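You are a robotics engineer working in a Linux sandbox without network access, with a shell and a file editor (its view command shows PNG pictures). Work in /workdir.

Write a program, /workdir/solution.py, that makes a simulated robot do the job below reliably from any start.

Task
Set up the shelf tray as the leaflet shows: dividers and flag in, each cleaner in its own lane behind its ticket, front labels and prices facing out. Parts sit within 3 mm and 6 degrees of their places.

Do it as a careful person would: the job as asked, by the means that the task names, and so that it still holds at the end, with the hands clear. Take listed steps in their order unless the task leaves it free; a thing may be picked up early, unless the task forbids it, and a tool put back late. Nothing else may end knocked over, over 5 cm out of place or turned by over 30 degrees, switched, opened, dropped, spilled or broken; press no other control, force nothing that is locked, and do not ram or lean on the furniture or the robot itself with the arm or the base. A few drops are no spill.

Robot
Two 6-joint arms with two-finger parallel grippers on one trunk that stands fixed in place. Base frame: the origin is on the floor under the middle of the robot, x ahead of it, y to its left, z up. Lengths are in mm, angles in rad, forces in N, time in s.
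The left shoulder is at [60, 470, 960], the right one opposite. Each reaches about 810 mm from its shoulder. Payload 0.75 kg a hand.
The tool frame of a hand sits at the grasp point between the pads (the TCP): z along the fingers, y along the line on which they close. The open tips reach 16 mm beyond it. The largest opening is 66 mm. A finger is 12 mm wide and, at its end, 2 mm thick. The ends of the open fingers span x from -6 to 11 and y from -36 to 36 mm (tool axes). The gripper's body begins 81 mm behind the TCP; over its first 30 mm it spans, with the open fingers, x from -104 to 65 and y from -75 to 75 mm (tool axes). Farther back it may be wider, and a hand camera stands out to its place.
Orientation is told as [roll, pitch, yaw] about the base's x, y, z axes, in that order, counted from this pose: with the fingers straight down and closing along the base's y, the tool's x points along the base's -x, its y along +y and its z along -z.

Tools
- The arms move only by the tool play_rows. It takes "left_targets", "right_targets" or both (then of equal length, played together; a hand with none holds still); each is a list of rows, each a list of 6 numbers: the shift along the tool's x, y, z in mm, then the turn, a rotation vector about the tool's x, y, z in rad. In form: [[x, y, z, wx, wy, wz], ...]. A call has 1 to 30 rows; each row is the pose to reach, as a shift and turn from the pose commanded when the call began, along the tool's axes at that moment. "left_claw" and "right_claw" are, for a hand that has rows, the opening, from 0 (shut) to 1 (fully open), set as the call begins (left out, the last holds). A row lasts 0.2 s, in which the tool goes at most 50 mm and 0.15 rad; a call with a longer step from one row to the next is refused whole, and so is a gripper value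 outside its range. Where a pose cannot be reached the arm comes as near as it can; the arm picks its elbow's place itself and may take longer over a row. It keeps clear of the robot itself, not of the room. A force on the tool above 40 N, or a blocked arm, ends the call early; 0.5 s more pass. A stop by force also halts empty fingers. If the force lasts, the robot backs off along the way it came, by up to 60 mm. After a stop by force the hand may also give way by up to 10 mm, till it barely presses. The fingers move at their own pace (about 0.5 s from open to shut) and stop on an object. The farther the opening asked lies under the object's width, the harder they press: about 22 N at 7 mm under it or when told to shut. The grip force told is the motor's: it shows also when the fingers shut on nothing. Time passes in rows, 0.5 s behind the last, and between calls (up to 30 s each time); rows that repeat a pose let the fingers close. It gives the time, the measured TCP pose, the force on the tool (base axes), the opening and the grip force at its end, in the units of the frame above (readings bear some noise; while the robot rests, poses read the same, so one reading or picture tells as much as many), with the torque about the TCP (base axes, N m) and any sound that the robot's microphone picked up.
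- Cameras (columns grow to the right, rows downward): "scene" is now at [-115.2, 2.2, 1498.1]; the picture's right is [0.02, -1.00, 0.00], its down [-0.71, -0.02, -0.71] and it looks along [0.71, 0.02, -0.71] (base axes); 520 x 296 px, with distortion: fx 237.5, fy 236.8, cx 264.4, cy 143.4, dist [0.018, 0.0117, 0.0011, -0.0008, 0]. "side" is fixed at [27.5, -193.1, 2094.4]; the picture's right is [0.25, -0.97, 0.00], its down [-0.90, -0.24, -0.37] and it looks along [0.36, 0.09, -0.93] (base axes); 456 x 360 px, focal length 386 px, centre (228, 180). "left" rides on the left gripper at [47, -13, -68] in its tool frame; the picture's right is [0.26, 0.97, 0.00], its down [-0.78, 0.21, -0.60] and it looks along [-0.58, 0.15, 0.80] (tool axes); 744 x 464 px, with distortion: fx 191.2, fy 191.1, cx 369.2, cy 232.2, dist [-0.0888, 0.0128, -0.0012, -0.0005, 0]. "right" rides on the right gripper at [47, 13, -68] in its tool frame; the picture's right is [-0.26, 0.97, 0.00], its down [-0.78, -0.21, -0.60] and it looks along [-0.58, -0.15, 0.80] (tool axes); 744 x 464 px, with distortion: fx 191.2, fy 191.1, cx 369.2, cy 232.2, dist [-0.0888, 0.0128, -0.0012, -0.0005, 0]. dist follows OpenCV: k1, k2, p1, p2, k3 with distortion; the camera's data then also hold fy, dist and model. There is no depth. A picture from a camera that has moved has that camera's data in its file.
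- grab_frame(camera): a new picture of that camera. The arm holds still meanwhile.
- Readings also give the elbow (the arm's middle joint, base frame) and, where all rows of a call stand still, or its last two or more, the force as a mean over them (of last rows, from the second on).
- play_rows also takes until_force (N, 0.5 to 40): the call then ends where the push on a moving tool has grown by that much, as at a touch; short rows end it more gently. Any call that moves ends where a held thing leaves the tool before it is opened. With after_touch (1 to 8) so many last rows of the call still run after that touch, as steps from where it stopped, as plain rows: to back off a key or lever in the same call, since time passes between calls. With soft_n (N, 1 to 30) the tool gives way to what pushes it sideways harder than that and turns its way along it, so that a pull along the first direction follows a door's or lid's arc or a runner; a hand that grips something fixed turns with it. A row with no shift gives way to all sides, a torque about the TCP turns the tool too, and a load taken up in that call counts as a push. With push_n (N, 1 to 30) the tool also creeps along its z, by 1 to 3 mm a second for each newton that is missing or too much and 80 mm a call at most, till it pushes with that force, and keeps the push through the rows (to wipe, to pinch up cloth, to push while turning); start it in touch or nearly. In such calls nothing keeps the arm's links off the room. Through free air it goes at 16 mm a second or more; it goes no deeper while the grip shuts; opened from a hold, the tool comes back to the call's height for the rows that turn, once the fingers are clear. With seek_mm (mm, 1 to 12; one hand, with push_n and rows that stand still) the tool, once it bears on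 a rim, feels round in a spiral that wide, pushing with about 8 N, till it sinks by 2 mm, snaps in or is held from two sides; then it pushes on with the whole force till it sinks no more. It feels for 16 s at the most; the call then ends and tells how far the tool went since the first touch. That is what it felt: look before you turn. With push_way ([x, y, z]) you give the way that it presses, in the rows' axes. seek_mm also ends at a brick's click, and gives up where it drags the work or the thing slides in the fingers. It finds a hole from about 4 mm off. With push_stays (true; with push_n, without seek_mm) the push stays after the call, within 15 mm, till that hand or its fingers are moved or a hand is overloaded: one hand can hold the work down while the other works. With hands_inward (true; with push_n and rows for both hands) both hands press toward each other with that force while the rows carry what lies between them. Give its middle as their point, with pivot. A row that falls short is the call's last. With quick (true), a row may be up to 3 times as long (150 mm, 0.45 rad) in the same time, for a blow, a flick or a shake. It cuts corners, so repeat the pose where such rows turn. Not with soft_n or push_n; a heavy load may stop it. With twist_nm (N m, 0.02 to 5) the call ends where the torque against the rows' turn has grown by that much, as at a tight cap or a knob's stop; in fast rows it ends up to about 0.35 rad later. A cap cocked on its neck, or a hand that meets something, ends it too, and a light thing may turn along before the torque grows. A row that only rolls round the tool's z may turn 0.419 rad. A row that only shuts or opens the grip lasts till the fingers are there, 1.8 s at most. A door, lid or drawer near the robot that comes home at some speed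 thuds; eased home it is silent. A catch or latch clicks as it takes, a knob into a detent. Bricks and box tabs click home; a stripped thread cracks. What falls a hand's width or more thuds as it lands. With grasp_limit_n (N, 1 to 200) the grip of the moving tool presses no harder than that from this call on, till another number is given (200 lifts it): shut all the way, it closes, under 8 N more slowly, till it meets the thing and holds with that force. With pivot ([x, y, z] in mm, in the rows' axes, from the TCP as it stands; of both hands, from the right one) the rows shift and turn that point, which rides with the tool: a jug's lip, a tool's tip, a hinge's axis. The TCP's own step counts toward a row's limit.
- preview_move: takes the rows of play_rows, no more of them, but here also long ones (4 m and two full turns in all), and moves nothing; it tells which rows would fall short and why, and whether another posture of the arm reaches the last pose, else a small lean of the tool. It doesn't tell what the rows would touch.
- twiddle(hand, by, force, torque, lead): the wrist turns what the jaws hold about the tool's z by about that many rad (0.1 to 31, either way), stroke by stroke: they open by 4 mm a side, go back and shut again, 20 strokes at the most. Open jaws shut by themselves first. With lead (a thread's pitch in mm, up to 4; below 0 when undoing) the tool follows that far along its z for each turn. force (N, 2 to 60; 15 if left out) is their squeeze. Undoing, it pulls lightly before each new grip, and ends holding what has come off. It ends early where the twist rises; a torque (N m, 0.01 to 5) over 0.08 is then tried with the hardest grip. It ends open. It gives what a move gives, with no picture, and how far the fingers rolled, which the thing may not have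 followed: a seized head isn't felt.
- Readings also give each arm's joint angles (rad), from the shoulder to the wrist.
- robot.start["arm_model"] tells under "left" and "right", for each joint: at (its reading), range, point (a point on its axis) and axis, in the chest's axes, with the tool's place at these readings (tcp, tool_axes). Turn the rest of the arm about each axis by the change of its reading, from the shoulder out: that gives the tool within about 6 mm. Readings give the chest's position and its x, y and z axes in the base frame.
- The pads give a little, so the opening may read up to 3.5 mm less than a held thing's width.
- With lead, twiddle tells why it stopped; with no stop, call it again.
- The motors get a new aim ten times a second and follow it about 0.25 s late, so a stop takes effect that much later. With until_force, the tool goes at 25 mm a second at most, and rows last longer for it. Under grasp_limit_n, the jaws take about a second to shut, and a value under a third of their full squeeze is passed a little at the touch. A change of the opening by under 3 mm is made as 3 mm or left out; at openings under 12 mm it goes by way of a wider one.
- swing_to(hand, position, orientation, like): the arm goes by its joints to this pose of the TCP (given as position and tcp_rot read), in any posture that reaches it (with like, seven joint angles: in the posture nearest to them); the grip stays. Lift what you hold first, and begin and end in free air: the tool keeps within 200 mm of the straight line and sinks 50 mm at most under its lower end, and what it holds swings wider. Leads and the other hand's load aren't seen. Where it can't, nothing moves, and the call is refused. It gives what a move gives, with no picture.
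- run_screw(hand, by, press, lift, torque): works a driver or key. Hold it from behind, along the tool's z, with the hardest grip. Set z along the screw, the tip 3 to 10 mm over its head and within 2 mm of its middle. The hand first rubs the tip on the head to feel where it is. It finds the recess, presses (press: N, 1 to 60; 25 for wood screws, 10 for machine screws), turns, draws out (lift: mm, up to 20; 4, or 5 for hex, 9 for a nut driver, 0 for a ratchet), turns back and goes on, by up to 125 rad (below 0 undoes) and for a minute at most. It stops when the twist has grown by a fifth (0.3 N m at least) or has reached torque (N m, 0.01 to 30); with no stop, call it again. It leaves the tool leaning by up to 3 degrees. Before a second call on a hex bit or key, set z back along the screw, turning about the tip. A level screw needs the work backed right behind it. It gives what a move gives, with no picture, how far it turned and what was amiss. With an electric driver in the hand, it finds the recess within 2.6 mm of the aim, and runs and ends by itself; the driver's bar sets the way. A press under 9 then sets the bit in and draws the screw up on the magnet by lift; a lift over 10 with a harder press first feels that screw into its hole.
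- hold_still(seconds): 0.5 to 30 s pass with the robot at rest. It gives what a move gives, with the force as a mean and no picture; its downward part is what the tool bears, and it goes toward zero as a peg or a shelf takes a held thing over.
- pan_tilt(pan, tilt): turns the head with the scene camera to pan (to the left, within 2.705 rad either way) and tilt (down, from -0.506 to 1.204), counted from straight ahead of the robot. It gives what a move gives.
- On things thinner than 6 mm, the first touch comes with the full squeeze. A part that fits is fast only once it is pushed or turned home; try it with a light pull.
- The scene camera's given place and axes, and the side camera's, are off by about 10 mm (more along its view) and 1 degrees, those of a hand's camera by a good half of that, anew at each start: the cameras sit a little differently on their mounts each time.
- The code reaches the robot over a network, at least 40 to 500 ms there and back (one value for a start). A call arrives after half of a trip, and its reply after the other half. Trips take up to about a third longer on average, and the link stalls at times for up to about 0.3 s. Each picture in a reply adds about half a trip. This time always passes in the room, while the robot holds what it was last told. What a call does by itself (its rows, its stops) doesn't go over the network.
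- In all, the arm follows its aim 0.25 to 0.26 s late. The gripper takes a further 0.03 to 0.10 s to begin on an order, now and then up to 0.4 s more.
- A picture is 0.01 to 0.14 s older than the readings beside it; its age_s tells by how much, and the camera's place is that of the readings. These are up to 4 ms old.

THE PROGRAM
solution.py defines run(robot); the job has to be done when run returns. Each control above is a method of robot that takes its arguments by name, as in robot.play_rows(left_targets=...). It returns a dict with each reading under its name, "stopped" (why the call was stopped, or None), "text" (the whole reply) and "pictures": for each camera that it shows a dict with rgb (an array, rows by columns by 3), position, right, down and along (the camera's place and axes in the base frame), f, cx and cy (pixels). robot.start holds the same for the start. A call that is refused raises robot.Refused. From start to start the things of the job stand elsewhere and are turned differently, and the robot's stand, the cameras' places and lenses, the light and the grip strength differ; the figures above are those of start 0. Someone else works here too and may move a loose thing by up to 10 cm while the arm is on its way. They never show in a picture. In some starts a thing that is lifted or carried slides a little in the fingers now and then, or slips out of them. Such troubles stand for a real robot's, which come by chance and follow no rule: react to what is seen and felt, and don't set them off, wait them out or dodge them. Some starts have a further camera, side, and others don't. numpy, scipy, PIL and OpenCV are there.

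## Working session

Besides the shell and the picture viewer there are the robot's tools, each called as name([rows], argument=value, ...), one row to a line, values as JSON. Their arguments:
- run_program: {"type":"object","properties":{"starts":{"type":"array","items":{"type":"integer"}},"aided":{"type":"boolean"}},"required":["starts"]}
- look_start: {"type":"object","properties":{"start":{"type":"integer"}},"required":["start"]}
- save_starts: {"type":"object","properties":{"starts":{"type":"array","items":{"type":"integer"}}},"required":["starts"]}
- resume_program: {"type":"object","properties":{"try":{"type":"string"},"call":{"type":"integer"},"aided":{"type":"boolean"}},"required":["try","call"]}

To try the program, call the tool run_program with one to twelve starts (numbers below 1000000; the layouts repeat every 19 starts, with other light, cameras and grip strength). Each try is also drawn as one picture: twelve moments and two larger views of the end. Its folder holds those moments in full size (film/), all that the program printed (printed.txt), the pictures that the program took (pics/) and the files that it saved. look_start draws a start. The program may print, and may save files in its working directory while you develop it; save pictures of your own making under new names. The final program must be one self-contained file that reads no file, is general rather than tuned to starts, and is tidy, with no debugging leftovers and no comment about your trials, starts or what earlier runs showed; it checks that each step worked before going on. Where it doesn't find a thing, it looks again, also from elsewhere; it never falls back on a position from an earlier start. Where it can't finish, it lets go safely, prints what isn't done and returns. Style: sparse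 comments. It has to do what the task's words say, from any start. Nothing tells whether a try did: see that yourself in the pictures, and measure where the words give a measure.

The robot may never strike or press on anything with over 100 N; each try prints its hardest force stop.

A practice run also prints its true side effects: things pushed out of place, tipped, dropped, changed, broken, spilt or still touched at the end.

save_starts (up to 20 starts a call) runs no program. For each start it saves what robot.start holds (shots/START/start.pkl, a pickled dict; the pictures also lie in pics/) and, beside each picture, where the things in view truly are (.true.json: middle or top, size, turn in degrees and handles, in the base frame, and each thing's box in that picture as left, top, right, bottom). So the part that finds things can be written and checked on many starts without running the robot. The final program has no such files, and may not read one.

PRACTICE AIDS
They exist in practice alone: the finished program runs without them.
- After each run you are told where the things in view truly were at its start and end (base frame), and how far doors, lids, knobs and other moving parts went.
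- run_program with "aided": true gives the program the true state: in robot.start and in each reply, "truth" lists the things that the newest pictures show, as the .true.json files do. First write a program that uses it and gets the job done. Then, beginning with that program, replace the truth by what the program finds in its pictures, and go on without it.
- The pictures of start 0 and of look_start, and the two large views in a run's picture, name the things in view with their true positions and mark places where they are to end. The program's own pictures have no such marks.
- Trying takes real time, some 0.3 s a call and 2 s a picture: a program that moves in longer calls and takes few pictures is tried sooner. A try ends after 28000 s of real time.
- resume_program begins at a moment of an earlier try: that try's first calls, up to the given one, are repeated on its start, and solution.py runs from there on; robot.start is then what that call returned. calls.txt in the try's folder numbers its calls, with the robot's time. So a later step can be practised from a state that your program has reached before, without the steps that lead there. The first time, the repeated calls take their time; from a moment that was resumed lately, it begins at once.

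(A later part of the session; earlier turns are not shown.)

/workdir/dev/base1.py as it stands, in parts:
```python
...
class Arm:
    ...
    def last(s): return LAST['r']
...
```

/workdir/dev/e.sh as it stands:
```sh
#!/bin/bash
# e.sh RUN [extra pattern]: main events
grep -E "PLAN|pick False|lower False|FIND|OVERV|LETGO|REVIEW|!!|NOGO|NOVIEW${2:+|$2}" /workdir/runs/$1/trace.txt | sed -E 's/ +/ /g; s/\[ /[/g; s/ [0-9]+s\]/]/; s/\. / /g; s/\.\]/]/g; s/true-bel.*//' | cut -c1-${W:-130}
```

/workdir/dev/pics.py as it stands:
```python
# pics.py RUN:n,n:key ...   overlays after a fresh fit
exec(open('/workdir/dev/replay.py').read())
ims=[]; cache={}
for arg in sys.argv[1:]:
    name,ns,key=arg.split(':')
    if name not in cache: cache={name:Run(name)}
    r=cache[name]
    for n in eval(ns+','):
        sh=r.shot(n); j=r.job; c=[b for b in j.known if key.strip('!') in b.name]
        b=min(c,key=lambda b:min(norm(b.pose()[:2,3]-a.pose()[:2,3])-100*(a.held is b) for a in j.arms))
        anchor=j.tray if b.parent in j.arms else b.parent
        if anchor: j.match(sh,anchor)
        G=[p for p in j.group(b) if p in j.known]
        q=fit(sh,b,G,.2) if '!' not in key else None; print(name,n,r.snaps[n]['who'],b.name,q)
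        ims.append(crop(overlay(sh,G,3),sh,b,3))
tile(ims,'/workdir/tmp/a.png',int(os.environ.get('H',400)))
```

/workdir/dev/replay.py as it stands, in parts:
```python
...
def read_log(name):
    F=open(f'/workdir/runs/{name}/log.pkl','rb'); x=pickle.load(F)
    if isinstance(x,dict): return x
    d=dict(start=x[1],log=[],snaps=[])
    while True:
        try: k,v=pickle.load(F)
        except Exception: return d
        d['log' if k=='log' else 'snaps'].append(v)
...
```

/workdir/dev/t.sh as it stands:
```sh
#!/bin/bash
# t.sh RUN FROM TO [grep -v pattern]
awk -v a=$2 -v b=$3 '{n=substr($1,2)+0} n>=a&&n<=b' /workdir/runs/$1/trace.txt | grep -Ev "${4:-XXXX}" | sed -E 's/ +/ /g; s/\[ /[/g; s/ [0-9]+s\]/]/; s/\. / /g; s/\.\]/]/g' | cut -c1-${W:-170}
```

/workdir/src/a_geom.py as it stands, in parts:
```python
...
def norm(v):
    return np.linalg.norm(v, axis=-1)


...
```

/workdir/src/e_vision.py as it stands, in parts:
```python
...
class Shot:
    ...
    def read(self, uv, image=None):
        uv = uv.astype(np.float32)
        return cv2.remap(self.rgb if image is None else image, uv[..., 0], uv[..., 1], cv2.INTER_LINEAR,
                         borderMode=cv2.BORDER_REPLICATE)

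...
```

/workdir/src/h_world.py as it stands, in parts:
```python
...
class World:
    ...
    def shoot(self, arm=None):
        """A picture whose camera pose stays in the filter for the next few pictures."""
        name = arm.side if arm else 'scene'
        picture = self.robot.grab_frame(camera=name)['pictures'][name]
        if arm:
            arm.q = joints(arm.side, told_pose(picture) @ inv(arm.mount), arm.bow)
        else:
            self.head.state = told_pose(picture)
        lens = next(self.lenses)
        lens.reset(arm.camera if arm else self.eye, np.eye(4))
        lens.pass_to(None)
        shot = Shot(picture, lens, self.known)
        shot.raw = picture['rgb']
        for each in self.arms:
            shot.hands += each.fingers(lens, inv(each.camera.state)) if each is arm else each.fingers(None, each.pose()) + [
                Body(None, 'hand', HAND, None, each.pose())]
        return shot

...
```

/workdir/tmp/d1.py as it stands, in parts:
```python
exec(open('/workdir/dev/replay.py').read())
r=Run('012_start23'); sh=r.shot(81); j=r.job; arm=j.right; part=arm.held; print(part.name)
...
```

```bash
cd /workdir && W=165 dev/t.sh 012_start27 356 390 | cut -c1-165; grep -n 'heard' runs/012_start27/trace.txt | head -3
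```

```text
[356 p127] fit R126 tray q=0.82 [-0 0.1 0.1 -0.1 0.1 0.1]
[356 p127] fit R126 toilet cleaner q=0.82 [0.1 0 0.1 -0 0 -0.1]
[356 p127] face toilet cleaner True 0 131.0 true-bel [-5 -1.2 0.2 -0.7]
[356 p127] RELEASED toilet cleaner [0.8 0.7 -0 0 -0 0.3] true-bel [-5 -1.2 0.2 -0.7] | tray true-bel [-4.4 -2 0.1 -0.4]
[356 p127] PLAN toilet cleaner left [358 78 1031] az2 t20T > [406 243 1032] az1 t20T goal true-bel [-5 -1.2 0.2 -0.7] | tray true-bel [-4.4 -2 0.1 -0.4]
[357 p127] go right [117 44 1083] az30 t65u ok [-1.9 0.4 -0.3 -0.1 -0.2 -0.1] bow 1
[358 p127] go left [358 77 1079] az2 t20T ok [-0.1 -0.3 1.2 -0.2 -0.2 0.2] bow 1
[359 p128] fit L127 tray q=0.79 [1.8 -0.2 0.4 0.1 -0.3 0 ]
[359 p128] fit L127 toilet cleaner q=0.66 JUMP [-1.6 -0.3 -0.4 0.2 0.8 1.4]
[360 p128] glide l [358.7 76.4 1067.1] miss [-0.1 -0.6 -0.2] [-0 0.2 0.3] F [1.1 -0.5 2.9] 
[361 p128] glide l [358.5 76.5 1045.5] miss [-0.8 -0.2 -0.2] [-0.1 -0.4 0.3] F [4.9 -10.5 3.2] 
[362 p128] glide l [358.4 76.5 1035 ] miss [0.1 -0.4 2.1] [-0.3 0 -0.1] F [4.6 -9.7 2.1] 
[363 p129] fit L128 tray q=0.85 [0.2 0.1 0 0.1 -0 0 ]
[363 p129] fit L128 toilet cleaner q=0.75 [0 -0.3 -0.3 -0.1 -0 -0.2]
[364 p129] glide l [358.3 76.5 1030.9] miss [0.7 -0.8 -0.9] [0.1 0.2 0.2] F [-0.2 2 2.3] 
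[365 p129] glide l [358.3 76.5 1030.9] miss [-0.5 -0.1 -0.8] [-0.1 -0.3 -0 ] F [4.1 -7.9 0.6] 
[366 p129] grip left 0 -> 23.6
[367 p129] glide l [358.1 76.9 1038.2] miss [-0.4 -0.1 -2.1] [-0.1 -0.1 -0 ] F [-0.7 2.2 -5.4] T
[368 p129] glide l [358.1 76.9 1108.2] miss [-0.1 -0.7 -0.9] [-0 0.1 0.5] F [-4.7 10.3 -7.8] T
[368 p129] pick True gap 23.6
[369 p129] go left [405 243 1109] az2 t20T ok [1.2 -1.8 -1 0.3 0.2 -0.3] bow 1
[370 p130] fit R129 tray q=0.84 [0.6 0.1 0 -0.1 -0.1 -0 ]
[370 p130] fit R129 toilet cleaner q=0.78 [1.1 -0.2 -0.4 -0.1 -0.4 -0.1]
[370 p130] face toilet cleaner True 0 150.4 true-bel [-1.9 -0.6 -0.1 -1.7]
[371 p131] fit L130 tray q=0.69 [0.5 0.3 -0.2 0.1 -0.2 -0 ]
[371 p131] fit L130 toilet cleaner q=0.66 [2.4 0.5 0 0.2 -0.7 -0.3]
[371 p131] face toilet cleaner True 0 150.4 true-bel [-2.6 -1.4 -0 -1.3]
[371 p131] inspect True vs place [3.8 2.9 78.9 0.2 -1 -0 ] sd [0.7 0.6 0.5 0.3 0.3 0.5] gap 23.6 true-bel [-2.6 -1.4 -0 -1.3] | tray true-bel [-4.5 -2 0.1 -0.4]
[372 p131] glide l [404.4 242.9 1106.3] miss [-0.2 -1.5 -0.8] [-0.3 -0.2 0.1] F [-3.9 4.6 -5.7] 
[373 p131] glide l [404.4 242.9 1070.3] miss [-0 1.1 1.6] [0 0.1 -0 ] F [5.6 -4.5 0.5] 
[374 p131] glide l [404.4 242.9 1040.3] miss [0.2 -0.5 -1 ] [0.1 -0 0.1] F [0.8 0.1 1.3] 
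[375 p132] fit R131 tray q=0.85 [0.1 0 0 0 -0 -0 ]
[375 p132] fit R131 toilet cleaner q=0.63 [-0.1 0.1 -0.2 0 0 -0 ]
[375 p132] face toilet cleaner True 0 162.0 true-bel [-4.5 -1.4 0.1 -1.3]
[376 p133] fit L132 tray q=0.77 [0.4 0.2 0.3 0 -0.2 0.1]
[376 p133] fit L132 toilet cleaner q=0.68 [-0.4 -0.2 0 -0.1 0.2 0 ]
[376 p133] face toilet cleaner True 0 162.0 true-bel [-3.2 -1.7 0.3 -1.3]
[376 p133] inspect True vs place [-1.8 0 7.6 0 0.6 -0.1] sd [0.6 0.5 0.5 0.2 0.3 0.4] gap 23.6 true-bel [-3.2 -1.7 0.3 -1.3] | tray true-bel [-4.4 -2.1 0 -0.4]
[377 p133] glide l [404.3 242.9 1035.7] miss [-0.7 -0.2 0.3] [-0 -0.4 0.1] F [6.5 -5.6 0.3] 
[378 p133] glide l [404.3 242.9 1035.3] miss [-0.7 0.3 -0.5] [-0.1 0.3 -0.1] F [6.5 -5.3 -0.3] 
[379 p133] glide l [404.3 242.9 1029.2] miss [0.1 -0.6 1.4] [-0.1 0.2 0.1] F [-0.1 0.1 6.8] T
[380 p134] fit R133 tray q=0.85 [0.1 0 -0 0 -0 -0 ]
[380 p134] fit R133 toilet cleaner q=0.63 [-0.2 0.1 0.1 0 0.1 -0 ]
[380 p134] face toilet cleaner True 0 168.6 true-bel [-4.5 -1.2 0.4 -1.3]
[381 p135] fit L134 tray q=0.78 [0.4 0.2 0 0 -0.1 0.1]
[381 p135] fit L134 toilet cleaner q=0.67 [-0.3 -0.2 0 -0.1 0.1 -0.1]
[381 p135] face toilet cleaner True 0 168.6 true-bel [-3.4 -1.5 0.1 -1.1]
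[381 p135] inspect True vs place [-1.1 -0.6 -0.3 -0.2 0.2 -0.3] sd [0.6 0.5 0.5 0.2 0.3 0.4] gap 23.6 true-bel [-3.4 -1.5 0.1 -1.1] | tray true-bel [-4.4 -2.1 0 -0.4
[381 p135] lower True
[382 p135] grip left 52 -> 52.6
[383 p135] glide l [404.1 242.3 1044.1] miss [0.2 -1.1 -0.1] [-0.1 -0.1 0 ] F [0.6 -0.8 -3.1] T
[384 p135] glide l [404 242.3 1077.7] miss [-0.9 -1 0.7] [-0.1 -0.1 0.2] F [0.2 -1.2 -3.1] T
[385 p136] fit R135 tray q=0.83 [0.1 0 -0 -0 -0 -0 ]
[385 p136] fit R135 toilet cleaner q=0.61 [-0 -0.1 -0.1 -0 -0 -0.1]
[385 p136] face toilet cleaner True 0 172.6 true-bel [-3.6 -1.8 -0.1 -1 ]
[386 p137] fit L136 tray q=0.68 [-0 -0.1 -0 0.1 -0.1 -0 ]
[386 p137] fit L136 toilet cleaner q=0.63 [-0.7 -0.5 0 0 0 0.1]
[386 p137] face toilet cleaner True 0 172.6 true-bel [-2.9 -1.2 -0.1 -1.2]
[386 p137] RELEASED toilet cleaner [-0.4 -1.5 -0 0 0 -0.2] true-bel [-2.9 -1.2 -0.1 -1.2] | tray true-bel [-4.4 -2 0 -0.4]
[386 p137] PLAN bathroom cleaner left [359 -164 1049] az-47 t60u > [411 153 1058] az-58 t60u goal true-bel [-6.5 -1.6 0.6 -1.6] | tray true-bel [-4.4 -2 0 -0.4]
[387 p137] go right [81 45 1069] az15 t65u ok [1 0 0.4 -0.1 -0.2 -0 ] bow 1
[389 p137] go left [359 -163 1097] az-47 t60u ok [-1.1 -0.4 -1.4 -0 0.1 0.2] bow 1
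[390 p138] fit L137 carton q=0.75 [2.2 -1.4 -1.5 0.2 -0.2 0 ]
[390 p138] fit L137 bathroom cleaner q=0.66 [-0.1 -0.2 0.1 0 0 -0.3]
```

View /workdir/runs/012_start27/film.png

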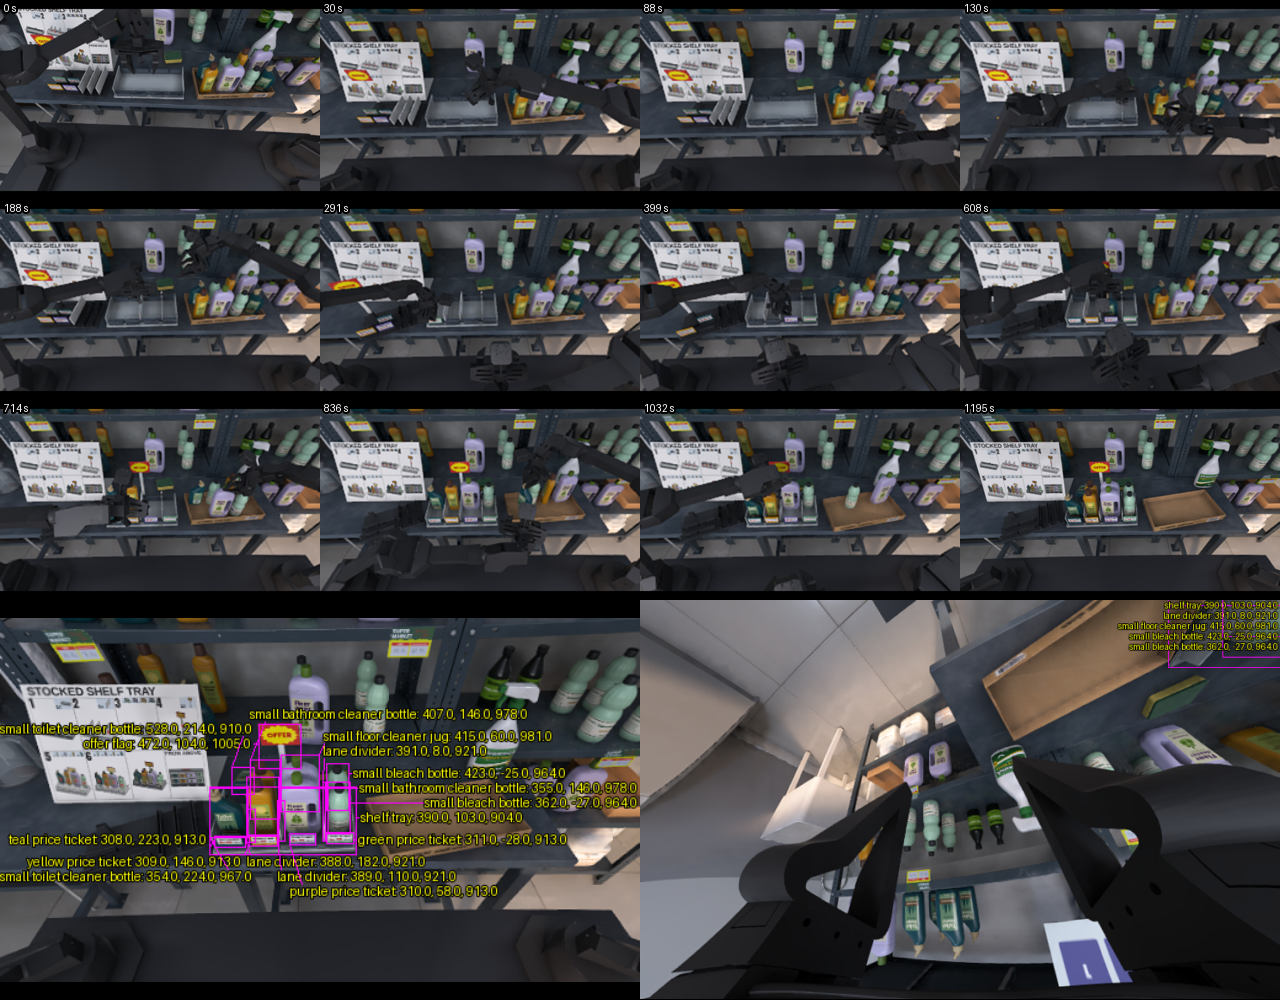

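```bash
cd /workdir && cat > dev/moved.py <<'E'
# moved.py RUN... : true moves of things that were not in a hand
exec(open('/workdir/dev/replay.py').read())
import re
for name in sys.argv[1:]:
  for d in sorted(glob.glob(f'/workdir/runs/{name}*')):
    name=os.path.basename(d); D=read_log(name); last={}; out=[]
    plans=[(int(m[0]),m[1]) for m in re.findall(r'\[(\d+) p.*PLAN (\w+)',open(d+'/trace.txt').read())]
    for i,(n,a,r) in enumerate([(0,0,D['start'])]+D['log']):
        if i>int(os.environ.get('TO',1500)): break
        if not r.get('truth') or n not in (0,'grab_frame'): continue
        cur=[p for c,p in plans if c<i][-1:] or ['']
        for key in {t['name'] for t in r['truth']}:
            now=[t for t in r['truth'] if t['name']==key]; old=last.setdefault(key,[]); free=list(range(len(old))); cap=3 if 'divider' in key else 2 if 'small' in key and 'jug' not in key else 1
            for t in sorted(now,key=lambda t:min([norm(np.subtract(t['centre'],o['centre'])) for o in old] or [0])):
                k=min(free,key=lambda k:norm(np.subtract(t['centre'],old[k]['centre'])),default=None)
                e=None if k is None else np.r_[np.subtract(t['centre'],old[k]['centre']),(t['yaw']-old[k]['yaw']+180)%360-180]
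                if k is None or len(old)<cap and norm(e[:3])>20: old.append(dict(t,i=i)); continue
                free.remove(k)
                if norm(e[:3])>1.8 or abs(e[3])>2.5:
                    handled=[p for c,p in plans if old[k]['i']-3<c<i]+cur
                    if not any(p and p in key for p in handled): out.append(f"  {old[k]['seen'] if 'seen' in old[k] else old[k]['i']}-{i} {key.replace('small ','')[:9]} {e.round().astype(int)} (while {cur[0]})")
                    old[k]=dict(t,i=i)
                old[k]['seen']=i
                if cur[0] and cur[0] in key: old[k]=dict(t,i=i)
    print(name); print('\n'.join(out[:int(os.environ.get('N',14))]))
E
OMP_NUM_THREADS=1 N=9 python3 dev/moved.py 012
```

```text
012_start20
  219-228 yellow pr [-2 -1  0  1] (while purple)
  219-228 offer fla [-2  0  0  1] (while purple)
  252-259 teal pric [-2  0  0  1] (while yellow)
012_start21

012_start22

012_start23
  558-568 green pri [2 0 0 0] (while purple)
  610-615 yellow pr [ 3  0  0 -1] (while purple)
  610-615 offer fla [ 2 -1  0 -1] (while purple)
  610-615 teal pric [ 2  0  0 -1] (while purple)
  618-629 yellow pr [-1  2  0  0] (while purple)
  789-795 shelf tra [2 0 0 0] (while purple)
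  789-795 lane divi [2 0 0 0] (while purple)
  796-802 lane divi [ 2 -1  0  0] (while purple)
  1008-1018 lane divi [ 2 -1  0  0] (while purple)
012_start25
  351-354 lane divi [ 1  2  0 -1] (while toilet)
  403-416 toilet cl [ 0 -4 -3  0] (while bathroom)
  444-448 lane divi [ 0 -2 -1  0] (while bathroom)
  519-526 toilet cl [-4 -3  0  0] (while bleach)
  527-532 toilet cl [ -1   0   0 -12] (while bleach)
  545-548 toilet cl [ 0  0  0 -4] (while bleach)
  853-859 toilet cl [16  4  1  3] (while bleach)
  853-859 lane divi [0 2 1 0] (while bleach)
  875-881 toilet cl [ 2  0 -1 -1] (while bleach)
012_start26

012_start27
  141-147 purple pr [-37 -32   0  24] (while green)
  141-147 yellow pr [-65 -37   0  24] (while green)
  141-147 offer fla [-70   7   1  24] (while green)
  141-147 teal pric [-40 -14   0  24] (while green)
  193-196 yellow pr [ 5  3 14  0] (while purple)
  193-196 offer fla [17  4  1  0] (while purple)
  193-196 teal pric [5 2 9 0] (while purple)
  196-198 yellow pr [ -4  -2 -14   0] (while purple)
  196-198 offer fla [-15  -3  -2   0] (while purple)
012_start28
  117-125 purple pr [ 8  6  0 -3] (while green)
  117-125 yellow pr [11  5  0 -3] (while green)
  117-125 offer fla [12  0  1 -3] (while green)
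  117-125 teal pric [ 8  4  0 -3] (while green)
  129-137 purple pr [-3  0  0  1] (while green)
  129-137 yellow pr [-4  0  0  1] (while green)
  129-137 offer fla [-5  3  0  1] (while green)
  129-137 teal pric [-3  1  0  1] (while green)
  930-931 bleach bo [2 0 0 0] (while bathroom)
```

```bash
cd /workdir && W=150 dev/t.sh 012_start27 139 148 'face'; echo ...; W=150 dev/t.sh 012_start27 165 204 'face|glide' 
```

```text
[139 p50] glide l [368.5 542.4 943.2] miss [0.7 0 -0.4] [-0.1 0 0.1] F [-0.3 0.1 3.8] 
[140 p50] glide l [368.5 542.4 932.6] miss [0.4 0.1 0.2] [0 0 0.1] F [0.1 0.1 3 ] 
[141 p51] fit L50 holder q=0.49 [0 -0.4 -0.1 0.1 0.1 0 ]
[141 p51] fit L50 green ticket q=0.85 [-0 -0 0.1 0 -0 0.1]
[142 p51] glide l [368.5 542.2 928.8] miss [0.4 -0.6 -0.2] [-0.2 -0 -0 ] F [-0.7 0.7 3.6] 
[143 p51] grip left 0 -> 2.9
[144 p51] glide l [369 541.2 936.5] miss [-0.7 0.1 -1.1] [0.1 -0 0.1] F [1.1 0.6 -5.3] T
[145 p51] glide l [369 541.2 968.5] miss [-0.5 -0.2 -0.8] [-0.1 0.1 -0.1] F [0.3 0.6 -4.2] T
[145 p51] pick True gap 2.9
[146 p51] go left [311 226 972] az-89 t36u ok [0.2 -0.8 -0.6 -0.2 0 0.2] bow 1
[147 p52] fit R51 tray q=0.81 [0.5 0.2 0.1 -0.1 -0.1 0 ]
[147 p52] fit R51 green ticket q=0.77 [-0.5 1.9 1.2 0 0.1 0.2]
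[148 p53] fit L52 tray q=0.89 [1.7 0.7 0.7 0.3 -0.3 0.2]
[148 p53] fit L52 green ticket q=0.67 [-0.2 -0 -0.1 -0 0.2 0 ]
[148 p53] inspect True vs place [-2.3 1.8 42 -0.2 0.1 0 ] sd [0.4 0.5 0.4 0.5 0.4 0.4] gap 2.9 true-bel [-3.9 -0.7 -0.8 -1.3] | tray true-bel [-4.5 -2
...
[165 p61] go right [119 -37 1026] az0 t65u ok [1.2 0.8 -0.4 -0.3 0.2 -0.1] bow 1
[166 p61] go left [311 222 980] az-88 t6u ok [-0 0.4 -0 0 0.2 0 ] bow 1
[167 p62] fit L61 tray q=0.87 [0 0.6 -0 0.2 -0 0.1]
[167 p62] fit L61 green ticket q=0.9 [0 -0 0 0 0 -0]
[171 p63] fit L62 tray q=0.86 [0.4 0.4 0.2 0 -0 0 ]
[171 p63] fit L62 green ticket q=0.94 [0 -0 0 0 0.1 0 ]
[173 p63] grip left 0 -> 2.9
[175 p63] pick True gap 2.9
[176 p63] go left [317 -28 972] az-88 t6u ok [0.9 0.3 1 0.1 -0 0.2] bow 1
[177 p64] fit R63 tray q=0.81 [-0.1 -0.3 0.4 0 -0.1 0 ]
[177 p64] fit R63 green ticket q=0.8 [0.2 -0.1 0.4 -0.2 -0.1 0 ]
[178 p65] fit L64 tray q=0.82 [1.7 -0.1 -0.1 0.4 -0 0.1]
[178 p65] fit L64 green ticket q=0.85 [-0.3 -0.1 0 -0 0.1 0.1]
[178 p65] inspect True vs place [-1.7 0.5 40 -0.5 0 -0.2] sd [0.5 0.4 0.4 0.5 0.5 0.4] gap 2.9 true-bel [-6.6 -0.8 -0.7 -0.2] | tray true-bel [-4.8 -2
[180 p66] fit R65 tray q=0.77 [-0 -0 0 0 -0 -0]
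[180 p66] fit R65 green ticket q=0.89 [-0.1 0.3 -0.1 0.2 0.1 -0 ]
[181 p67] fit L66 tray q=0.82 [0.1 0.1 -0 0.1 0.1 -0 ]
[181 p67] fit L66 green ticket q=0.88 [-0 -0 0 -0 -0 -0]
[181 p67] inspect True vs place [0.7 0.8 23.8 0.4 -0.1 0.2] sd [0.4 0.4 0.4 0.5 0.4 0.3] gap 2.9 true-bel [-5.9 -1.7 -0.5 -0.6] | tray true-bel [-4.8 
[187 p68] fit R67 tray q=0.83 [-0.1 -0 -0 -0 -0 -0 ]
[187 p68] fit R67 green ticket q=0.79 [-0.1 0.1 -0.2 -0.1 0 -0 ]
[188 p69] fit L68 tray q=0.8 [0.5 0.2 0 0 0 -0 ]
[188 p69] fit L68 green ticket q=0.74 [-0 -0 -0 0 0 0]
[188 p69] inspect True vs place [-0 -0.3 0.6 -0.2 -0 0.2] sd [0.4 0.5 0.4 0.5 0.4 0.2] gap 2.9 true-bel [-6.3 -1.8 -0.3 -0.5] | tray true-bel [-4.8 -2
[188 p69] lower True
[189 p69] grip left 22 -> 21.8
[192 p70] fit R69 tray q=0.82 [-0.3 -0 0 -0 0 -0.1]
[192 p70] fit R69 green ticket q=0.77 [0 -0.3 0.5 0.1 0 0 ]
[193 p71] fit L70 tray q=0.84 [0.5 -0.3 0.1 0.2 -0.1 0 ]
[193 p71] fit L70 green ticket q=0.93 [-0.2 0 -0 0 0.4 -0.1]
[193 p71] RELEASED green ticket [0.1 -0.1 0 0.1 0.2 -0 ] true-bel [-6.3 -1.9 0.3 -0.3] | tray true-bel [-4.8 -1.9 0.1 -0.3]
[193 p71] PLAN purple ticket left [321 468 929] az-91 t12u > [315 58 932] az-88 t12u goal true-bel [-37.8 -32.2 -0.2 23.3] | tray true-bel [-4.8 -1.9 
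[194 p71] go right [165 47 971] az0 t80u ok [1 -1.1 0.4 0.1 -0.2 -0.1] bow 1
[195 p71] go left [321 468 977] az-91 t12u ok [0.6 -0.7 1.8 0.2 0.3 -0.4] bow 1
[196 p72] fit L71 holder q=0.08 FAIL 
[196 p72] fit L71 purple ticket q=0.0 FAIL 
[196 p72] pick False gap 21.8
[196 p72] FIND purple ticket
[197 p72] go left [238 498 1049] az-15 t35u ok [0.2 -0.1 -0.2 0.2 -0 -0.4] bow 1
[198 p73] fit L72 holder q=0.13 FAIL 
[198 p73] fit L72 purple ticket q=0.08 FAIL 
[199 p73] go left [225 520 1210] az10 t25u ok [-1 -0.4 0.7 0.3 -0.4 0.3] bow 1
[200 p73] go right [225 -520 1210] az-10 t25u ok [0 -0.8 -0.8 -0.1 -0.1 0 ] bow 1
[200 p73] OVERVIEW ['holder']
[202 p74] fit S73 tray q=0.82 [-0.2 0.4 0.1 -0 -0.1 0 ]
[202 p74] fit S73 carton q=0.82 [0.4 -0.1 -0.6 0.1 -0.1 0 ]
[202 p74] hunt holder True [358.6 536.3 876 ] 23 
[203 p74] go left [160 374 1034] az30 t50u ok [0.3 -1.6 -1.2 0.3 -0 -0.1] bow 1
[204 p75] fit L74 holder q=0.6 [0.2 0 -0.5 0.1 0 -0.1]
[204 p75] fit L74 purple ticket q=0.8 [-0.1 0 -0.1 0.1 -0.1 -0 ]
[204 p75] PLAN purple ticket left [285 440 929] az-67 t24u > [315 60 932] az-88 t24u goal true-bel [-1.3 -0.5 0.1 -0.6] | tray true-bel [-4.6 -2.2 0 -
```

```bash
cd /workdir && W=150 dev/t.sh 012_start28 114 137 'face|fit.*tray'; grep -h -m2 '!!' runs/012_start28/trace.txt | cut -c1-700
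```

```text
[114 p37] glide l [394.9 133.2 957.9] miss [-0.4 -0.9 -1.1] [-0 0.1 0.1] F [1.5 -1.7 -5.7] T
[115 p37] glide l [394.8 133.1 991.5] miss [-1 0.1 0 ] [-0.1 0.1 -0.2] F [1.2 -1.1 -3.7] T
[116 p38] fit R37 divider q=0.89 [-0.4 0.1 0.3 -0.1 0 -0.1]
[117 p39] fit L38 divider q=0.96 [-0.1 0.3 -0.3 0.1 -0 -0 ]
[117 p39] RELEASED divider [0.1 0 0 -0 0.1 -0.1] true-bel [4.1 -0.5 -0.2 -0.2] | tray true-bel [4.5 0.2 -0.1 -0.3]
[117 p39] PLAN green ticket left [356 519 929] az-89 t36u > [314 -81 932] az-97 t36u goal true-bel [5 -1.4 0 -0 ] | tray true-bel [4.5 0.2 -0.1 -0.3]
[118 p39] go right [208 -136 1041] az30 t50u ok [2.4 0.3 0.2 -0.5 -0.2 -0 ] bow 1
[120 p39] !! {'stopped': 'stopped in row 18 (left hand): the force on the tool passed its limit at 60 N (the readings are from after the stop); the co
[122 p39] !! {'stopped': 'stopped in row 6 (left hand): the force on the tool passed its limit at 41 N (the readings are from after the stop); the com
[124 p39] go left [356 519 977] az-89 t36u ok [3.7 -1 2 0.4 0 -0.5] bow 1
[125 p40] fit L39 holder q=0.62 JUMP [9.3 0.6 -0.1 -0 -0 -2.7]
[125 p40] fit L39 green ticket q=0.96 [0.1 -0.1 0 0.1 -0.1 -0.2]
[126 p40] glide l [364.9 522.5 964.5] miss [0.2 0.6 -0.1] [-0.1 -0 -0.3] F [-4.7 -2 0 ] 
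[127 p40] glide l [364.9 522.5 942.9] miss [1 0.3 0.2] [0 -0 -0.1] F [-0.1 0.1 2.7] 
[128 p40] glide l [365 522.5 932.3] miss [1.5 0.3 0.7] [-0.1 0 -0 ] F [-0.1 0.2 3.4] 
[129 p41] fit L40 holder q=0.6 [-0.1 -0.2 -0 0.1 -0 -0 ]
[129 p41] fit L40 green ticket q=0.91 [0 0 0 -0 -0 0]
[130 p41] glide l [364.9 522.5 928.5] miss [0.5 -0.5 1.4] [-0.1 -0 0 ] F [0.1 0.2 2.6] 
[131 p41] grip left 0 -> 2.8
[132 p41] glide l [365.5 522 937.7] miss [-0.3 0.3 -2 ] [-0 -0.1 -0 ] F [1.1 -0.6 -4.6] T
[133 p41] glide l [365.5 522 969.7] miss [-1.4 -0.8 -0.5] [0.2 -0 -0.1] F [1.5 -0.5 -4.6] T
[133 p41] pick True gap 2.8
[136 p41] go left [314 -82 974] az-97 t36u ok [0.3 1 -1.3 0.2 0.1 -0.1] bow 1
[137 p42] fit R41 green ticket q=0.69 [1.5 -0.4 1.2 -0 -0.3 0 ]
[120 p39 233s]    !! {'stopped': 'stopped in row 18 (left hand): the force on the tool passed its limit at 60 N (the readings are from after the stop); the commanded pose is now the measured one'}
[122 p39 236s]    !! {'stopped': 'stopped in row 6 (left hand): the force on the tool passed its limit at 41 N (the readings are from after the stop); the commanded pose is now the measured one'}
```

```bash
cd /workdir && W=140 dev/t.sh 012_start27 516 552 'face|fit.*(tray|carton)|glide r' | head -50;  python3 - <<'E'
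exec(open('/workdir/dev/replay.py').read())
D=read_log('012_start27'); p=None
for i,(n,a,r) in enumerate(D['log']):
    if 505<i<560 and n=='grab_frame':
        c=[(t['centre'],t['yaw']) for t in r['truth'] if 'toilet' in t['name']]
        if c!=p: print(i+1,c); p=c
E
```

```text
[516 p183] fit R182 toilet cleaner q=0.54 [0 0.2 0 -0 -0 0 ]
[516 p183] RELEASED toilet cleaner [0.6 0.6 -0 -0 0 -0.9] true-bel [-7.1 -1.3 0.3 0.4] | tray true-bel [-4 -2.1 -0.2 -0.5]
[516 p183] PLAN toilet cleaner left [385 -174 1024] az-55 t60u > [351 242 1032] az2 t60u goal true-bel [-7.1 -1.3 0.3 0.4] | tray true-bel [
[516 p183] NOVIEW
[517 p183] go left [384 -174 1072] az-55 t60u ok [-0.7 -16.7 -2.3 1.2 -0.4 1.7] bow 1
[518 p184] fit L183 toilet cleaner q=0.81 [0.1 0.2 0.1 0 0 -0 ]
[519 p184] glide l [384.8 -174.2 1060.1] miss [-16.7 -7.1 4.7] [1.3 -0.8 2.3] F [2.7 -16 3.9] 
[520 p184] glide l [384.9 -174.2 1038.5] miss [2.6 1 -0.4] [-0.1 0.1 -0.4] F [0.8 -2.3 3.2] 
[521 p184] glide l [384.9 -174.2 1027.9] miss [1.2 0.4 2.3] [-0.2 -0.2 -0.4] F [5.7 -16.1 0.7] 
[522 p185] fit L184 toilet cleaner q=0.75 [0.1 -0.2 -0 -0 -0 0.2]
[523 p185] glide l [384.9 -174.3 1024.1] miss [1.5 0.6 -0.6] [-0.4 0 -0.2] F [0.3 -0.2 1.6] 
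[524 p185] glide l [384.9 -174.3 1024.1] miss [-1 0.1 1.9] [0.3 -0 -0.4] F [4.7 -16.5 0.7] 
[525 p185] glide l [384.9 -174.3 1024.1] miss [1.1 -0.1 2 ] [-0.1 -0.3 -0.2] F [-3.6 10.1 -1.6] 
[526 p185] glide l [384.9 -174.3 1024.1] miss [-0 -0 -0.5] [-0.1 0.1 -0.2] F [3.3 -5.7 1.5] 
[527 p185] grip left 0 -> 23.2
[528 p185] glide l [385.1 -174.6 1031.4] miss [-0.8 0.7 -2.3] [-0.1 0.7 0.5] F [-2 7.4 -9.2] T
[529 p185] glide l [385.1 -174.6 1071.4] miss [-0 1.3 -27.7] [-0.3 3.4 1.4] F [-9 24.5 -15.8] T
[529 p185] pick True gap 23.2
[531 p185] go left [351 242 1110] az1 t60u ok [0.6 0.1 0.9 0 0.2 0.1] bow 1
[532 p186] fit R185 toilet cleaner q=0.56 JUMP [61.2 0.2 1.7 0.1 -23.4 1.1]
[533 p187] fit L186 toilet cleaner q=0.18 FAIL 
[534 p188] fit R187 toilet cleaner q=0.58 [0.2 -0.2 0.2 -0.1 -0.1 0.3]
[535 p189] fit L188 toilet cleaner q=0.41 JUMP [-3.6 -2.5 8.8 -1.2 2.4 3.2]
[535 p189] inspect True vs place [55.3 -2.9 86.6 -1.6 -20.7 4.2] sd [0.7 0.6 0.6 0.3 0.5 1.4] gap 23.2 true-bel [-4.2 0.1 -8 5.1] | tray tru
[536 p189] glide l [351 241.5 1111.1] miss [-1.1 -0.2 0.2] [-0.1 0.3 -0.1] F [-3 4.8 -6.2] 
[537 p189] glide l [351 241.5 1075.1] miss [-0.1 1.3 -0.7] [-0.3 0.1 -0.1] F [-0.3 -0.7 0.1] 
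[538 p189] glide l [351 241.5 1045.1] miss [-0.8 -0.2 -1 ] [-0.1 0.1 0.2] F [-0.8 0.6 0.8] 
[539 p190] fit R189 toilet cleaner q=0.47 [-0.5 0.1 0.3 0 0 0.1]
[540 p191] fit L190 toilet cleaner q=0.64 JUMP [1 2.1 1.3 0.7 -1.1 4.1]
[541 p192] fit R191 toilet cleaner q=0.37 FAIL 
[542 p193] fit L192 toilet cleaner q=0.65 [-0 0 0.1 0 -0 0.3]
[542 p193] inspect True vs place [-1.1 2.2 9.5 0.8 -0.8 4.2] sd [0.6 0.4 0.4 0.2 0.3 0.6] gap 23.0 true-bel [-3 -0.9 -0.6 1.1] | tray true-b
[543 p193] glide l [354.3 241.4 1039 ] miss [-1.1 0.1 0.2] [-0 0.4 -0 ] F [3.1 -6.4 -1.5] 
[544 p193] glide l [354.3 241.4 1038.6] miss [0.1 0.6 -0.6] [-0.1 0.1 0 ] F [-1.1 -0.9 0.8] 
[545 p193] glide l [354.3 241.4 1032.5] miss [0.6 -0.5 1.4] [0.1 0 0.1] F [-1.3 0.5 4.1] T
[546 p194] fit R193 toilet cleaner q=0.57 [-0.5 0 0 0 0.1 0 ]
[547 p195] fit L194 toilet cleaner q=0.6 [0.1 -0 0.1 -0 -0 0.2]
[547 p195] inspect True vs place [0.2 -0.3 0 0.1 0.1 0.1] sd [0.7 0.4 0.4 0.2 0.3 0.5] gap 23.0 true-bel [-2.6 -0.6 -0.2 1.3] | tray true-be
[547 p195] lower True
[548 p195] grip left 52 -> 52.0
[549 p195] glide l [354.3 240.6 1047.7] miss [-0.6 -1.2 0.5] [0.2 0.3 0.1] F [0.9 -1 -3.8] T
[550 p195] glide l [354.1 240.6 1081.3] miss [-0.5 -1 0.1] [0.4 0.1 -0.3] F [0.9 -1.9 -4 ] T
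[551 p196] fit R195 toilet cleaner q=0.68 [-0.7 0 0 0 -0 0 ]
[552 p197] fit L196 toilet cleaner q=0.69 [0 0.2 0 -0 0 0.5]
[552 p197] RELEASED toilet cleaner [-0.5 -0.6 0 -0 0 0.9] true-bel [-1.7 -0.3 -0.2 -0.6] | tray true-bel [-4.1 -1.8 -0.2 -0.7]
[552 p197] FIND bathroom cleaner
510 [([409.0, 224.0, 967.0], -90.0), ([367.0, -188.0, 959.0], -145.0)]
515 [([409.0, 224.0, 967.0], -90.0), ([367.0, -189.0, 959.0], -145.0)]
532 [([509.0, 219.0, 916.0], -90.0), ([378.0, 225.0, 1049.0], -79.0)]
533 [([528.0, 214.0, 910.0], -93.0), ([378.0, 224.0, 1049.0], -79.0)]
535 [([528.0, 214.0, 910.0], -93.0), ([379.0, 224.0, 1049.0], -79.0)]
539 [([528.0, 214.0, 910.0], -93.0), ([352.0, 225.0, 977.0], -83.0)]
541 [([528.0, 214.0, 910.0], -93.0), ([351.0, 225.0, 977.0], -83.0)]
542 [([528.0, 214.0, 910.0], -93.0), ([351.0, 225.0, 976.0], -83.0)]
546 [([528.0, 214.0, 910.0], -93.0), ([354.0, 224.0, 967.0], -87.0)]
551 [([528.0, 214.0, 910.0], -93.0), ([354.0, 224.0, 967.0], -88.0)]
```

```bash
cd /workdir && dev/e.sh 012_start25 | awk '{n=substr($1,2)+0} n>=270&&n<=420' | head -20;  W=140 dev/t.sh 012_start25 316 372 'face|fit.*(tray|carton)' | head -60; grep -h 'out of reach' runs/012_start25/trace.txt | cut -c1-300 | sed -n '1p;4,5p'
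```

```text
[284 p103] PLAN flag left [415 525 1017] az2 t45u > [487 74 1021] az-9 t45u goal 
[315 p113] PLAN toilet cleaner right [381 -408 1026] az84 t35u > [390 -41 1034] az6 t35u stand tray [-12 -129] 
[357 p135] lower False
[359 p135] go right [363 -35 1113] az-170 t35u NOGO [59.7 6.7 48 -75.7 0.3 -113.9] bow 1
[362 p137] OVERVIEW ['tray']
[366 p138] go right [388 -40 1113] az9 t36u NOGO [44.9 -2.9 58.1 27.3 2.2 33.5] bow 1
[370 p140] go right [388 -41 1113] az9 t36u NOGO [44.4 -1.9 59.3 27.4 2.1 33.7] bow 1
[373 p142] OVERVIEW ['tray']
[377 p143] go right [388 -41 1113] az9 t36u NOGO [44.4 -2.5 59.6 27.5 2.1 33.7] bow 1
[383 p145] go right [369 -434 1074] az-93 t35u NOGO [340.9 -16.6 -198.4 -30.3 1.6 -50.2] bow 1
[386 p147] OVERVIEW ['carton']
[392 p148] go right [366 -433 1075] az-93 t36u NOGO [340.5 -17.6 -197.6 -30.6 1.5 -50.6] bow 1
[398 p150] go right [367 -433 1075] az-93 t36u NOGO [340.7 -17 -197.3 -30.5 1.5 -50.3] bow 1
[401 p152] OVERVIEW ['carton']
[405 p153] LETGO
[408 p153] PLAN bathroom cleaner left [362 -157 1050] az-37 t60u > [433 131 1058] az-54 t60u goal 
[408 p153] NOVIEW
[409 p153] !! {'left hand out of reach, approached as far as the arm can': 'row 12 (row 12: the arm would meet the other arm; shor
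[411 p153] !! {'left hand out of reach, approached as far as the arm can': 'row 2 (row 2: the arm would meet the other arm; short 
[413 p153] !! {'left hand out of reach, approached as far as the arm can': 'row 2 (row 2: the arm would meet the other arm; short 
[316 p113] go left [168 26 1110] az-15 t50u ok [0.6 -1.8 -1.2 0.2 -0.1 -0.2] bow 1
[317 p113] go right [380 -409 1074] az84 t35u ok [0.3 -1.1 -0.3 0 -0.2 -0.1] bow 1
[318 p114] fit R113 toilet cleaner q=0.63 [-0.3 -0 0 -0 0 -0.8]
[319 p114] glide r [380.4 -408.5 1061.7] miss [-0.2 -0.4 0.3] [-0.2 0.1 -0.2] F [6.1 -1.3 2.2] 
[320 p114] glide r [380.4 -408.5 1040.1] miss [-0.4 0.6 0.5] [-0.1 -0.3 -0.1] F [2 -1.5 3.3] 
[321 p114] glide r [380.4 -408.5 1029.5] miss [0.5 0.1 0.4] [-0.2 -0 -0.2] F [1.6 -0.3 3.8] 
[322 p115] fit R114 toilet cleaner q=0.61 [-0.2 -0 -0 0 0 -0.1]
[323 p115] glide r [380.4 -408.5 1025.7] miss [0.6 -0.1 0.3] [0.1 -0 0.1] F [6.6 -3.3 0.9] 
[324 p115] grip right 0 -> 23.6
[325 p115] glide r [381 -408.5 1033.7] miss [-0.3 0.4 -1.2] [0 -0.1 0 ] F [1.4 -0.6 -8 ] T
[326 p115] glide r [381 -408.5 1073.7] miss [0.4 0.2 -0.9] [0 -0.1 0.2] F [0.5 0.2 -6.9] T
[326 p115] pick True gap 23.6
[328 p115] go right [390 -41 1112] az5 t35u ok [2.2 1.8 -1.1 -0.3 0.3 -0.4] bow 1
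[329 p116] fit L115 toilet cleaner q=0.69 JUMP [2 6.1 -0.6 2.9 -0.7 -1.3]
[330 p117] fit R116 toilet cleaner q=0.52 JUMP [-3.6 -1.5 1.2 -1.5 1.4 0.9]
[331 p118] fit L117 toilet cleaner q=0.58 [0.2 0.1 -0.1 0.1 0 -0.1]
[332 p119] fit R118 toilet cleaner q=0.51 [-0.1 -0.1 0 -0.1 0.1 0.1]
[332 p119] inspect True vs place [-2.2 1.3 77.9 1.3 0.7 0.3] sd [0.5 0.7 0.5 0.5 0.2 0.5] gap 23.6 true-bel [-3.3 -0.9 -0 -0.1] | tray true-
[333 p119] glide r [390 -40.9 1108.2] miss [0.4 -0 -1.1] [-0 0.1 0.1] F [-6 -10.1 -7.6] 
[334 p119] glide r [390 -40.9 1072.2] miss [-0.5 -0.3 1 ] [-0.3 0.1 -0.2] F [7.3 12.4 2.5] 
[335 p119] glide r [390 -40.9 1042.2] miss [0.7 0.6 -1.7] [0.3 0.1 -0 ] F [1.3 -0.3 1.1] 
[336 p120] fit L119 toilet cleaner q=0.65 JUMP [5.3 -11.4 -0.8 -4.9 -2.3 -0.8]
[337 p121] fit R120 toilet cleaner q=0.61 JUMP [-6 17 1.4 6.8 2.4 0.1]
[338 p122] fit L121 toilet cleaner q=0.67 JUMP [6 -10.3 0.1 -4.1 -2.5 -0.6]
[339 p123] fit R122 toilet cleaner q=0.6 JUMP [-5.7 9.7 1.1 4 2.3 0.6]
[339 p123] inspect True vs place [-0 6 5.6 1.8 -0.3 -0.8] sd [0.6 0.9 0.8 0.7 0.3 0.6] gap 23.6 true-bel [-6.3 -1.5 0.2 1 ] | tray true-bel 
[340 p123] glide r [389.4 -41 1038 ] miss [-0 -0.7 0.4] [-0.1 -0.1 0.2] F [5.7 11.5 0.6] 
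[341 p123] glide r [389.4 -41 1031.5] miss [0.7 0.1 2.3] [0 -0.5 -0.2] F [1.3 2.1 6 ] T
[342 p124] fit L123 toilet cleaner q=0.69 JUMP [6.6 -11.4 0.2 -4.5 -2.7 -0.6]
[343 p125] fit R124 toilet cleaner q=0.65 JUMP [-6.3 9.8 1 3.8 2.6 1.1]
[344 p126] fit L125 toilet cleaner q=0.69 JUMP [5.9 -10.5 0.3 -4.2 -2.5 -0.6]
[345 p127] fit R126 toilet cleaner q=0.64 JUMP [-6.1 11.4 0.6 4.5 2.5 0.7]
[345 p127] inspect True vs place [0.4 1.5 -0.4 0.1 -0.1 0.8] sd [0.5 1.1 0.8 0.8 0.3 0.6] gap 23.6 true-bel [-6.9 -1.3 -0.7 0.5] | tray true
[346 p127] glide r [389.1 -41 1040.7] miss [-0.5 0.7 -4.5] [0 0.4 -0.3] F [-4.7 -6.4 -5.9] T
[347 p127] glide r [389.1 -41 1042.7] miss [-0.2 -0.3 0.2] [-0.1 -0.2 -0.3] F [1.5 1.5 -6.1] 
[348 p128] fit L127 toilet cleaner q=0.67 JUMP [6 -7.1 -0.5 -2.6 -2.4 -0.6]
[349 p129] fit R128 toilet cleaner q=0.17 FAIL 
[350 p130] fit L129 toilet cleaner q=0.48 [1.1 -0.6 0.2 0.4 0 -0.7]
[351 p131] fit R130 toilet cleaner q=0.16 FAIL 
[351 p131] inspect True vs place [5.1 -5.2 9.4 -3.6 4.1 178.9] sd [0.9 5.9 0.9 2.5 0.5 1.4] gap 23.6 true-bel [-3.8 0.1 -0.5 -178.7] | tray 
[353 p131] glide r SHORT [363.3 -35.1 1039.2] miss [21.4 -7.3 0.2] [-75.6 0.2 -114 ] F [-6.4 -13.7 -4.2] 
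[353 p131] glide r SHORT [363.3 -35.1 1038.8] miss [21.4 -7.3 0.6] [-75.6 0.2 -114 ] F [-6.4 -13.7 -4.2] 
[353 p131] glide r SHORT [363.3 -35.1 1038.4] miss [21.4 -7.3 1 ] [-75.6 0.2 -114 ] F [-6.4 -13.7 -4.2] 
[353 p131] glide r SHORT [363.3 -35.1 1038 ] miss [21.4 -7.3 1.4] [-75.6 0.2 -114 ] F [-6.4 -13.7 -4.2] 
[353 p131] glide r SHORT [363.3 -35.1 1032.7] miss [21.4 -7.3 6.7] [-75.6 0.2 -114 ] F [-6.4 -13.7 -4.2] T
[354 p132] fit L131 toilet cleaner q=0.27 FAIL 
[355 p133] fit R132 toilet cleaner q=0.21 FAIL 
[355 p133] inspect False vs place [-1.8 -8.1 5 -4.7 3.3 136.7] sd [1.1 6.1 1.1 2.6 0.5 1.4] gap 23.4 true-bel [-2.5 -0 -0.1 -177.5] | tray t
[355 p133] glide r SHORT [363.2 -35.3 1041.7] miss [21.7 -6.2 -2.6] [-75.7 0.3 -114 ] F [0] T
[355 p133] glide r SHORT [363.2 -35.3 1043.7] miss [21.7 -6.2 -4.6] [-75.7 0.3 -114 ] F [0] 
[355 p133] glide r SHORT [363.2 -35.3 1043.3] miss [21.7 -6.2 -4.2] [-75.7 0.3 -114 ] F [0] 
[355 p133] glide r SHORT [363.2 -35.3 1042.9] miss [21.7 -6.2 -3.8] [-75.7 0.3 -114 ] F [0] 
[355 p133] glide r SHORT [363.2 -35.3 1042.5] miss [21.7 -6.2 -3.4] [-75.7 0.3 -114 ] F [0] 
[356 p134] fit L133 toilet cleaner q=0.2 FAIL 
[357 p135] fit R134 toilet cleaner q=0.21 FAIL 
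[357 p135] inspect False vs place [-1.9 -8 5 -4.7 3.3 136.7] sd [1.2 6.2 1.1 2.6 0.5 1.4] gap 23.4 true-bel [-2.5 -0.1 -0.2 -177.5] | tray t
[357 p135] glide r SHORT [363.2 -35.3 1112.7] miss [21.8 -6.1 -73.5] [-75.7 0.3 -113.9] F [0] T
[357 p135] lower False
[358 p135] go left [275 155 1110] az-60 t50u ok [0.2 -1.9 -0.2 0.2 -0.2 0.1] bow 1
[359 p135] go left [225 520 1210] az10 t25u ok [1.8 0.9 -0.1 -0.3 -0.1 -0.4] bow 1
[409 p153 753s]    !! {'left hand out of reach, approached as far as the arm can': 'row 12 (row 12: the arm would meet the other arm; short by 13.0 mm and 0.035 rad)'}
[694 p253 1229s]    !! {'right hand out of reach, approached as far as the arm can': "row 3 (row 3: the arm would meet the robot's body; short by 35.0 mm and 0.0 rad)"}
[939 p349 1718s]    !! {'left hand out of reach, approached as far as the arm can': "row 9 (row 9: the arm would meet the robot's body; short by 26.0 mm and 0.052 rad)"}
```

```bash
cd /workdir && W=140 dev/t.sh 012_start25 326 352 'glide|inspect' | grep -E 'face|tray|carton' | cut -c1-100 | head -40; grep END runs/012_start25/trace.txt | cut -c1-400; OMP_NUM_THREADS=1 H=480 python3 dev/pics.py 012_start25:115,116,119,120,121,122:toilet
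```

```text
[329 p116] fit L115 tray q=0.83 [-0.2 -0.1 -0.1 -0.1 -0 0.1]
[329 p116] face toilet cleaner True 0 62.3 true-bel [-2.8 0.2 0.8 1 ]
[330 p117] fit R116 tray q=0.79 [-0.7 -0.4 -0.1 -0 0.1 -0 ]
[330 p117] face toilet cleaner True 0 53.0 true-bel [-3.3 -1.1 0.2 -0.1]
[331 p118] fit L117 tray q=0.83 [-0 0 0 -0 -0 0]
[331 p118] face toilet cleaner True 0 45.2 true-bel [-3.3 -1 0.2 0.1]
[332 p119] fit R118 tray q=0.8 [-0.1 -0 0.1 0 0 -0 ]
[332 p119] face toilet cleaner True 0 38.5 true-bel [-3.3 -0.9 -0 -0.1]
[336 p120] fit L119 tray q=0.82 [-0 0 0 0 0 0]
[336 p120] face toilet cleaner True 0 32.7 true-bel [1.5 -0.5 -0.7 1.2]
[337 p121] fit R120 tray q=0.84 [0.2 0.1 0.2 0 -0.1 -0 ]
[337 p121] face toilet cleaner True 0 32.7 true-bel [-6.7 -1.8 0.1 1 ]
[338 p122] fit L121 tray q=0.83 [0 0 -0 0 0 0]
[338 p122] face toilet cleaner True 0 27.8 true-bel [-1.7 -0 0.4 1.7]
[339 p123] fit R122 tray q=0.84 [0 -0 0 -0 -0 -0]
[339 p123] face toilet cleaner True 0 23.6 true-bel [-6.3 -1.5 0.2 1 ]
[342 p124] fit L123 tray q=0.83 [0 0 0 -0 -0 0]
[342 p124] face toilet cleaner False 0 20.1 true-bel [-0.3 0.4 -1.5 1.7]
[343 p125] fit R124 tray q=0.86 [0.1 -0.1 -0.1 -0 -0 -0 ]
[343 p125] face toilet cleaner False 0 17.1 true-bel [-5.5 -1.3 -0.9 0.6]
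[344 p126] fit L125 tray q=0.83 [0 0 -0 0 -0 0]
[344 p126] face toilet cleaner False 90 16.0 true-bel [-1.4 0.6 -1.3 1.2]
[345 p127] fit R126 tray q=0.85 [0 -0 -0 -0 -0 -0]
[345 p127] face toilet cleaner False 90 13.8 true-bel [-6.9 -1.3 -0.7 0.5]
[348 p128] fit L127 tray q=0.81 [-0 0 -0 0 0 0]
[348 p128] face toilet cleaner True 0 14.5 true-bel [-1.8 1 0.2 -179.5]
[349 p129] fit R128 tray q=0.85 [-0 -0.1 0 -0 -0 -0 ]
[350 p130] fit L129 tray q=0.82 [-0 0 -0 0 0 0]
[350 p130] face toilet cleaner True 0 20.1 true-bel [-3.7 0.1 -0 -178.7]
[351 p131] fit R130 tray q=0.83 [-0 -0 0 0 -0 -0]
[963 p353 1768s] END cpu 239 [('left', array([-0.6,  0.1,  0. ,  2. , -0.6, -1.3]), array([-0.3, -0.2, -1.1]), array([2.7, 7.2, 4.7]), array([ 0.1,  0. ,  0. , -0.1, -0. ,  0.2])), ('right', array([ 0.7,  0.3, -0.5, -1.5, -0.1,  0.9]), array([-1.5,  0.4,  1.4]), array([ -1. ,  -4.5, -21.2]), array([-0.7,  0.8,  0.5, -0.1,  0.6,  0.2]))]
012_start25 115 L toilet cleaner 0.5720896590703479
012_start25 116 R toilet cleaner 0.37191671719869585
012_start25 119 L toilet cleaner 0.3606127317849228
012_start25 120 R toilet cleaner 0.3657131648996158
012_start25 121 L toilet cleaner 0.360357308709079
012_start25 122 R toilet cleaner 0.3812382812592366
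```

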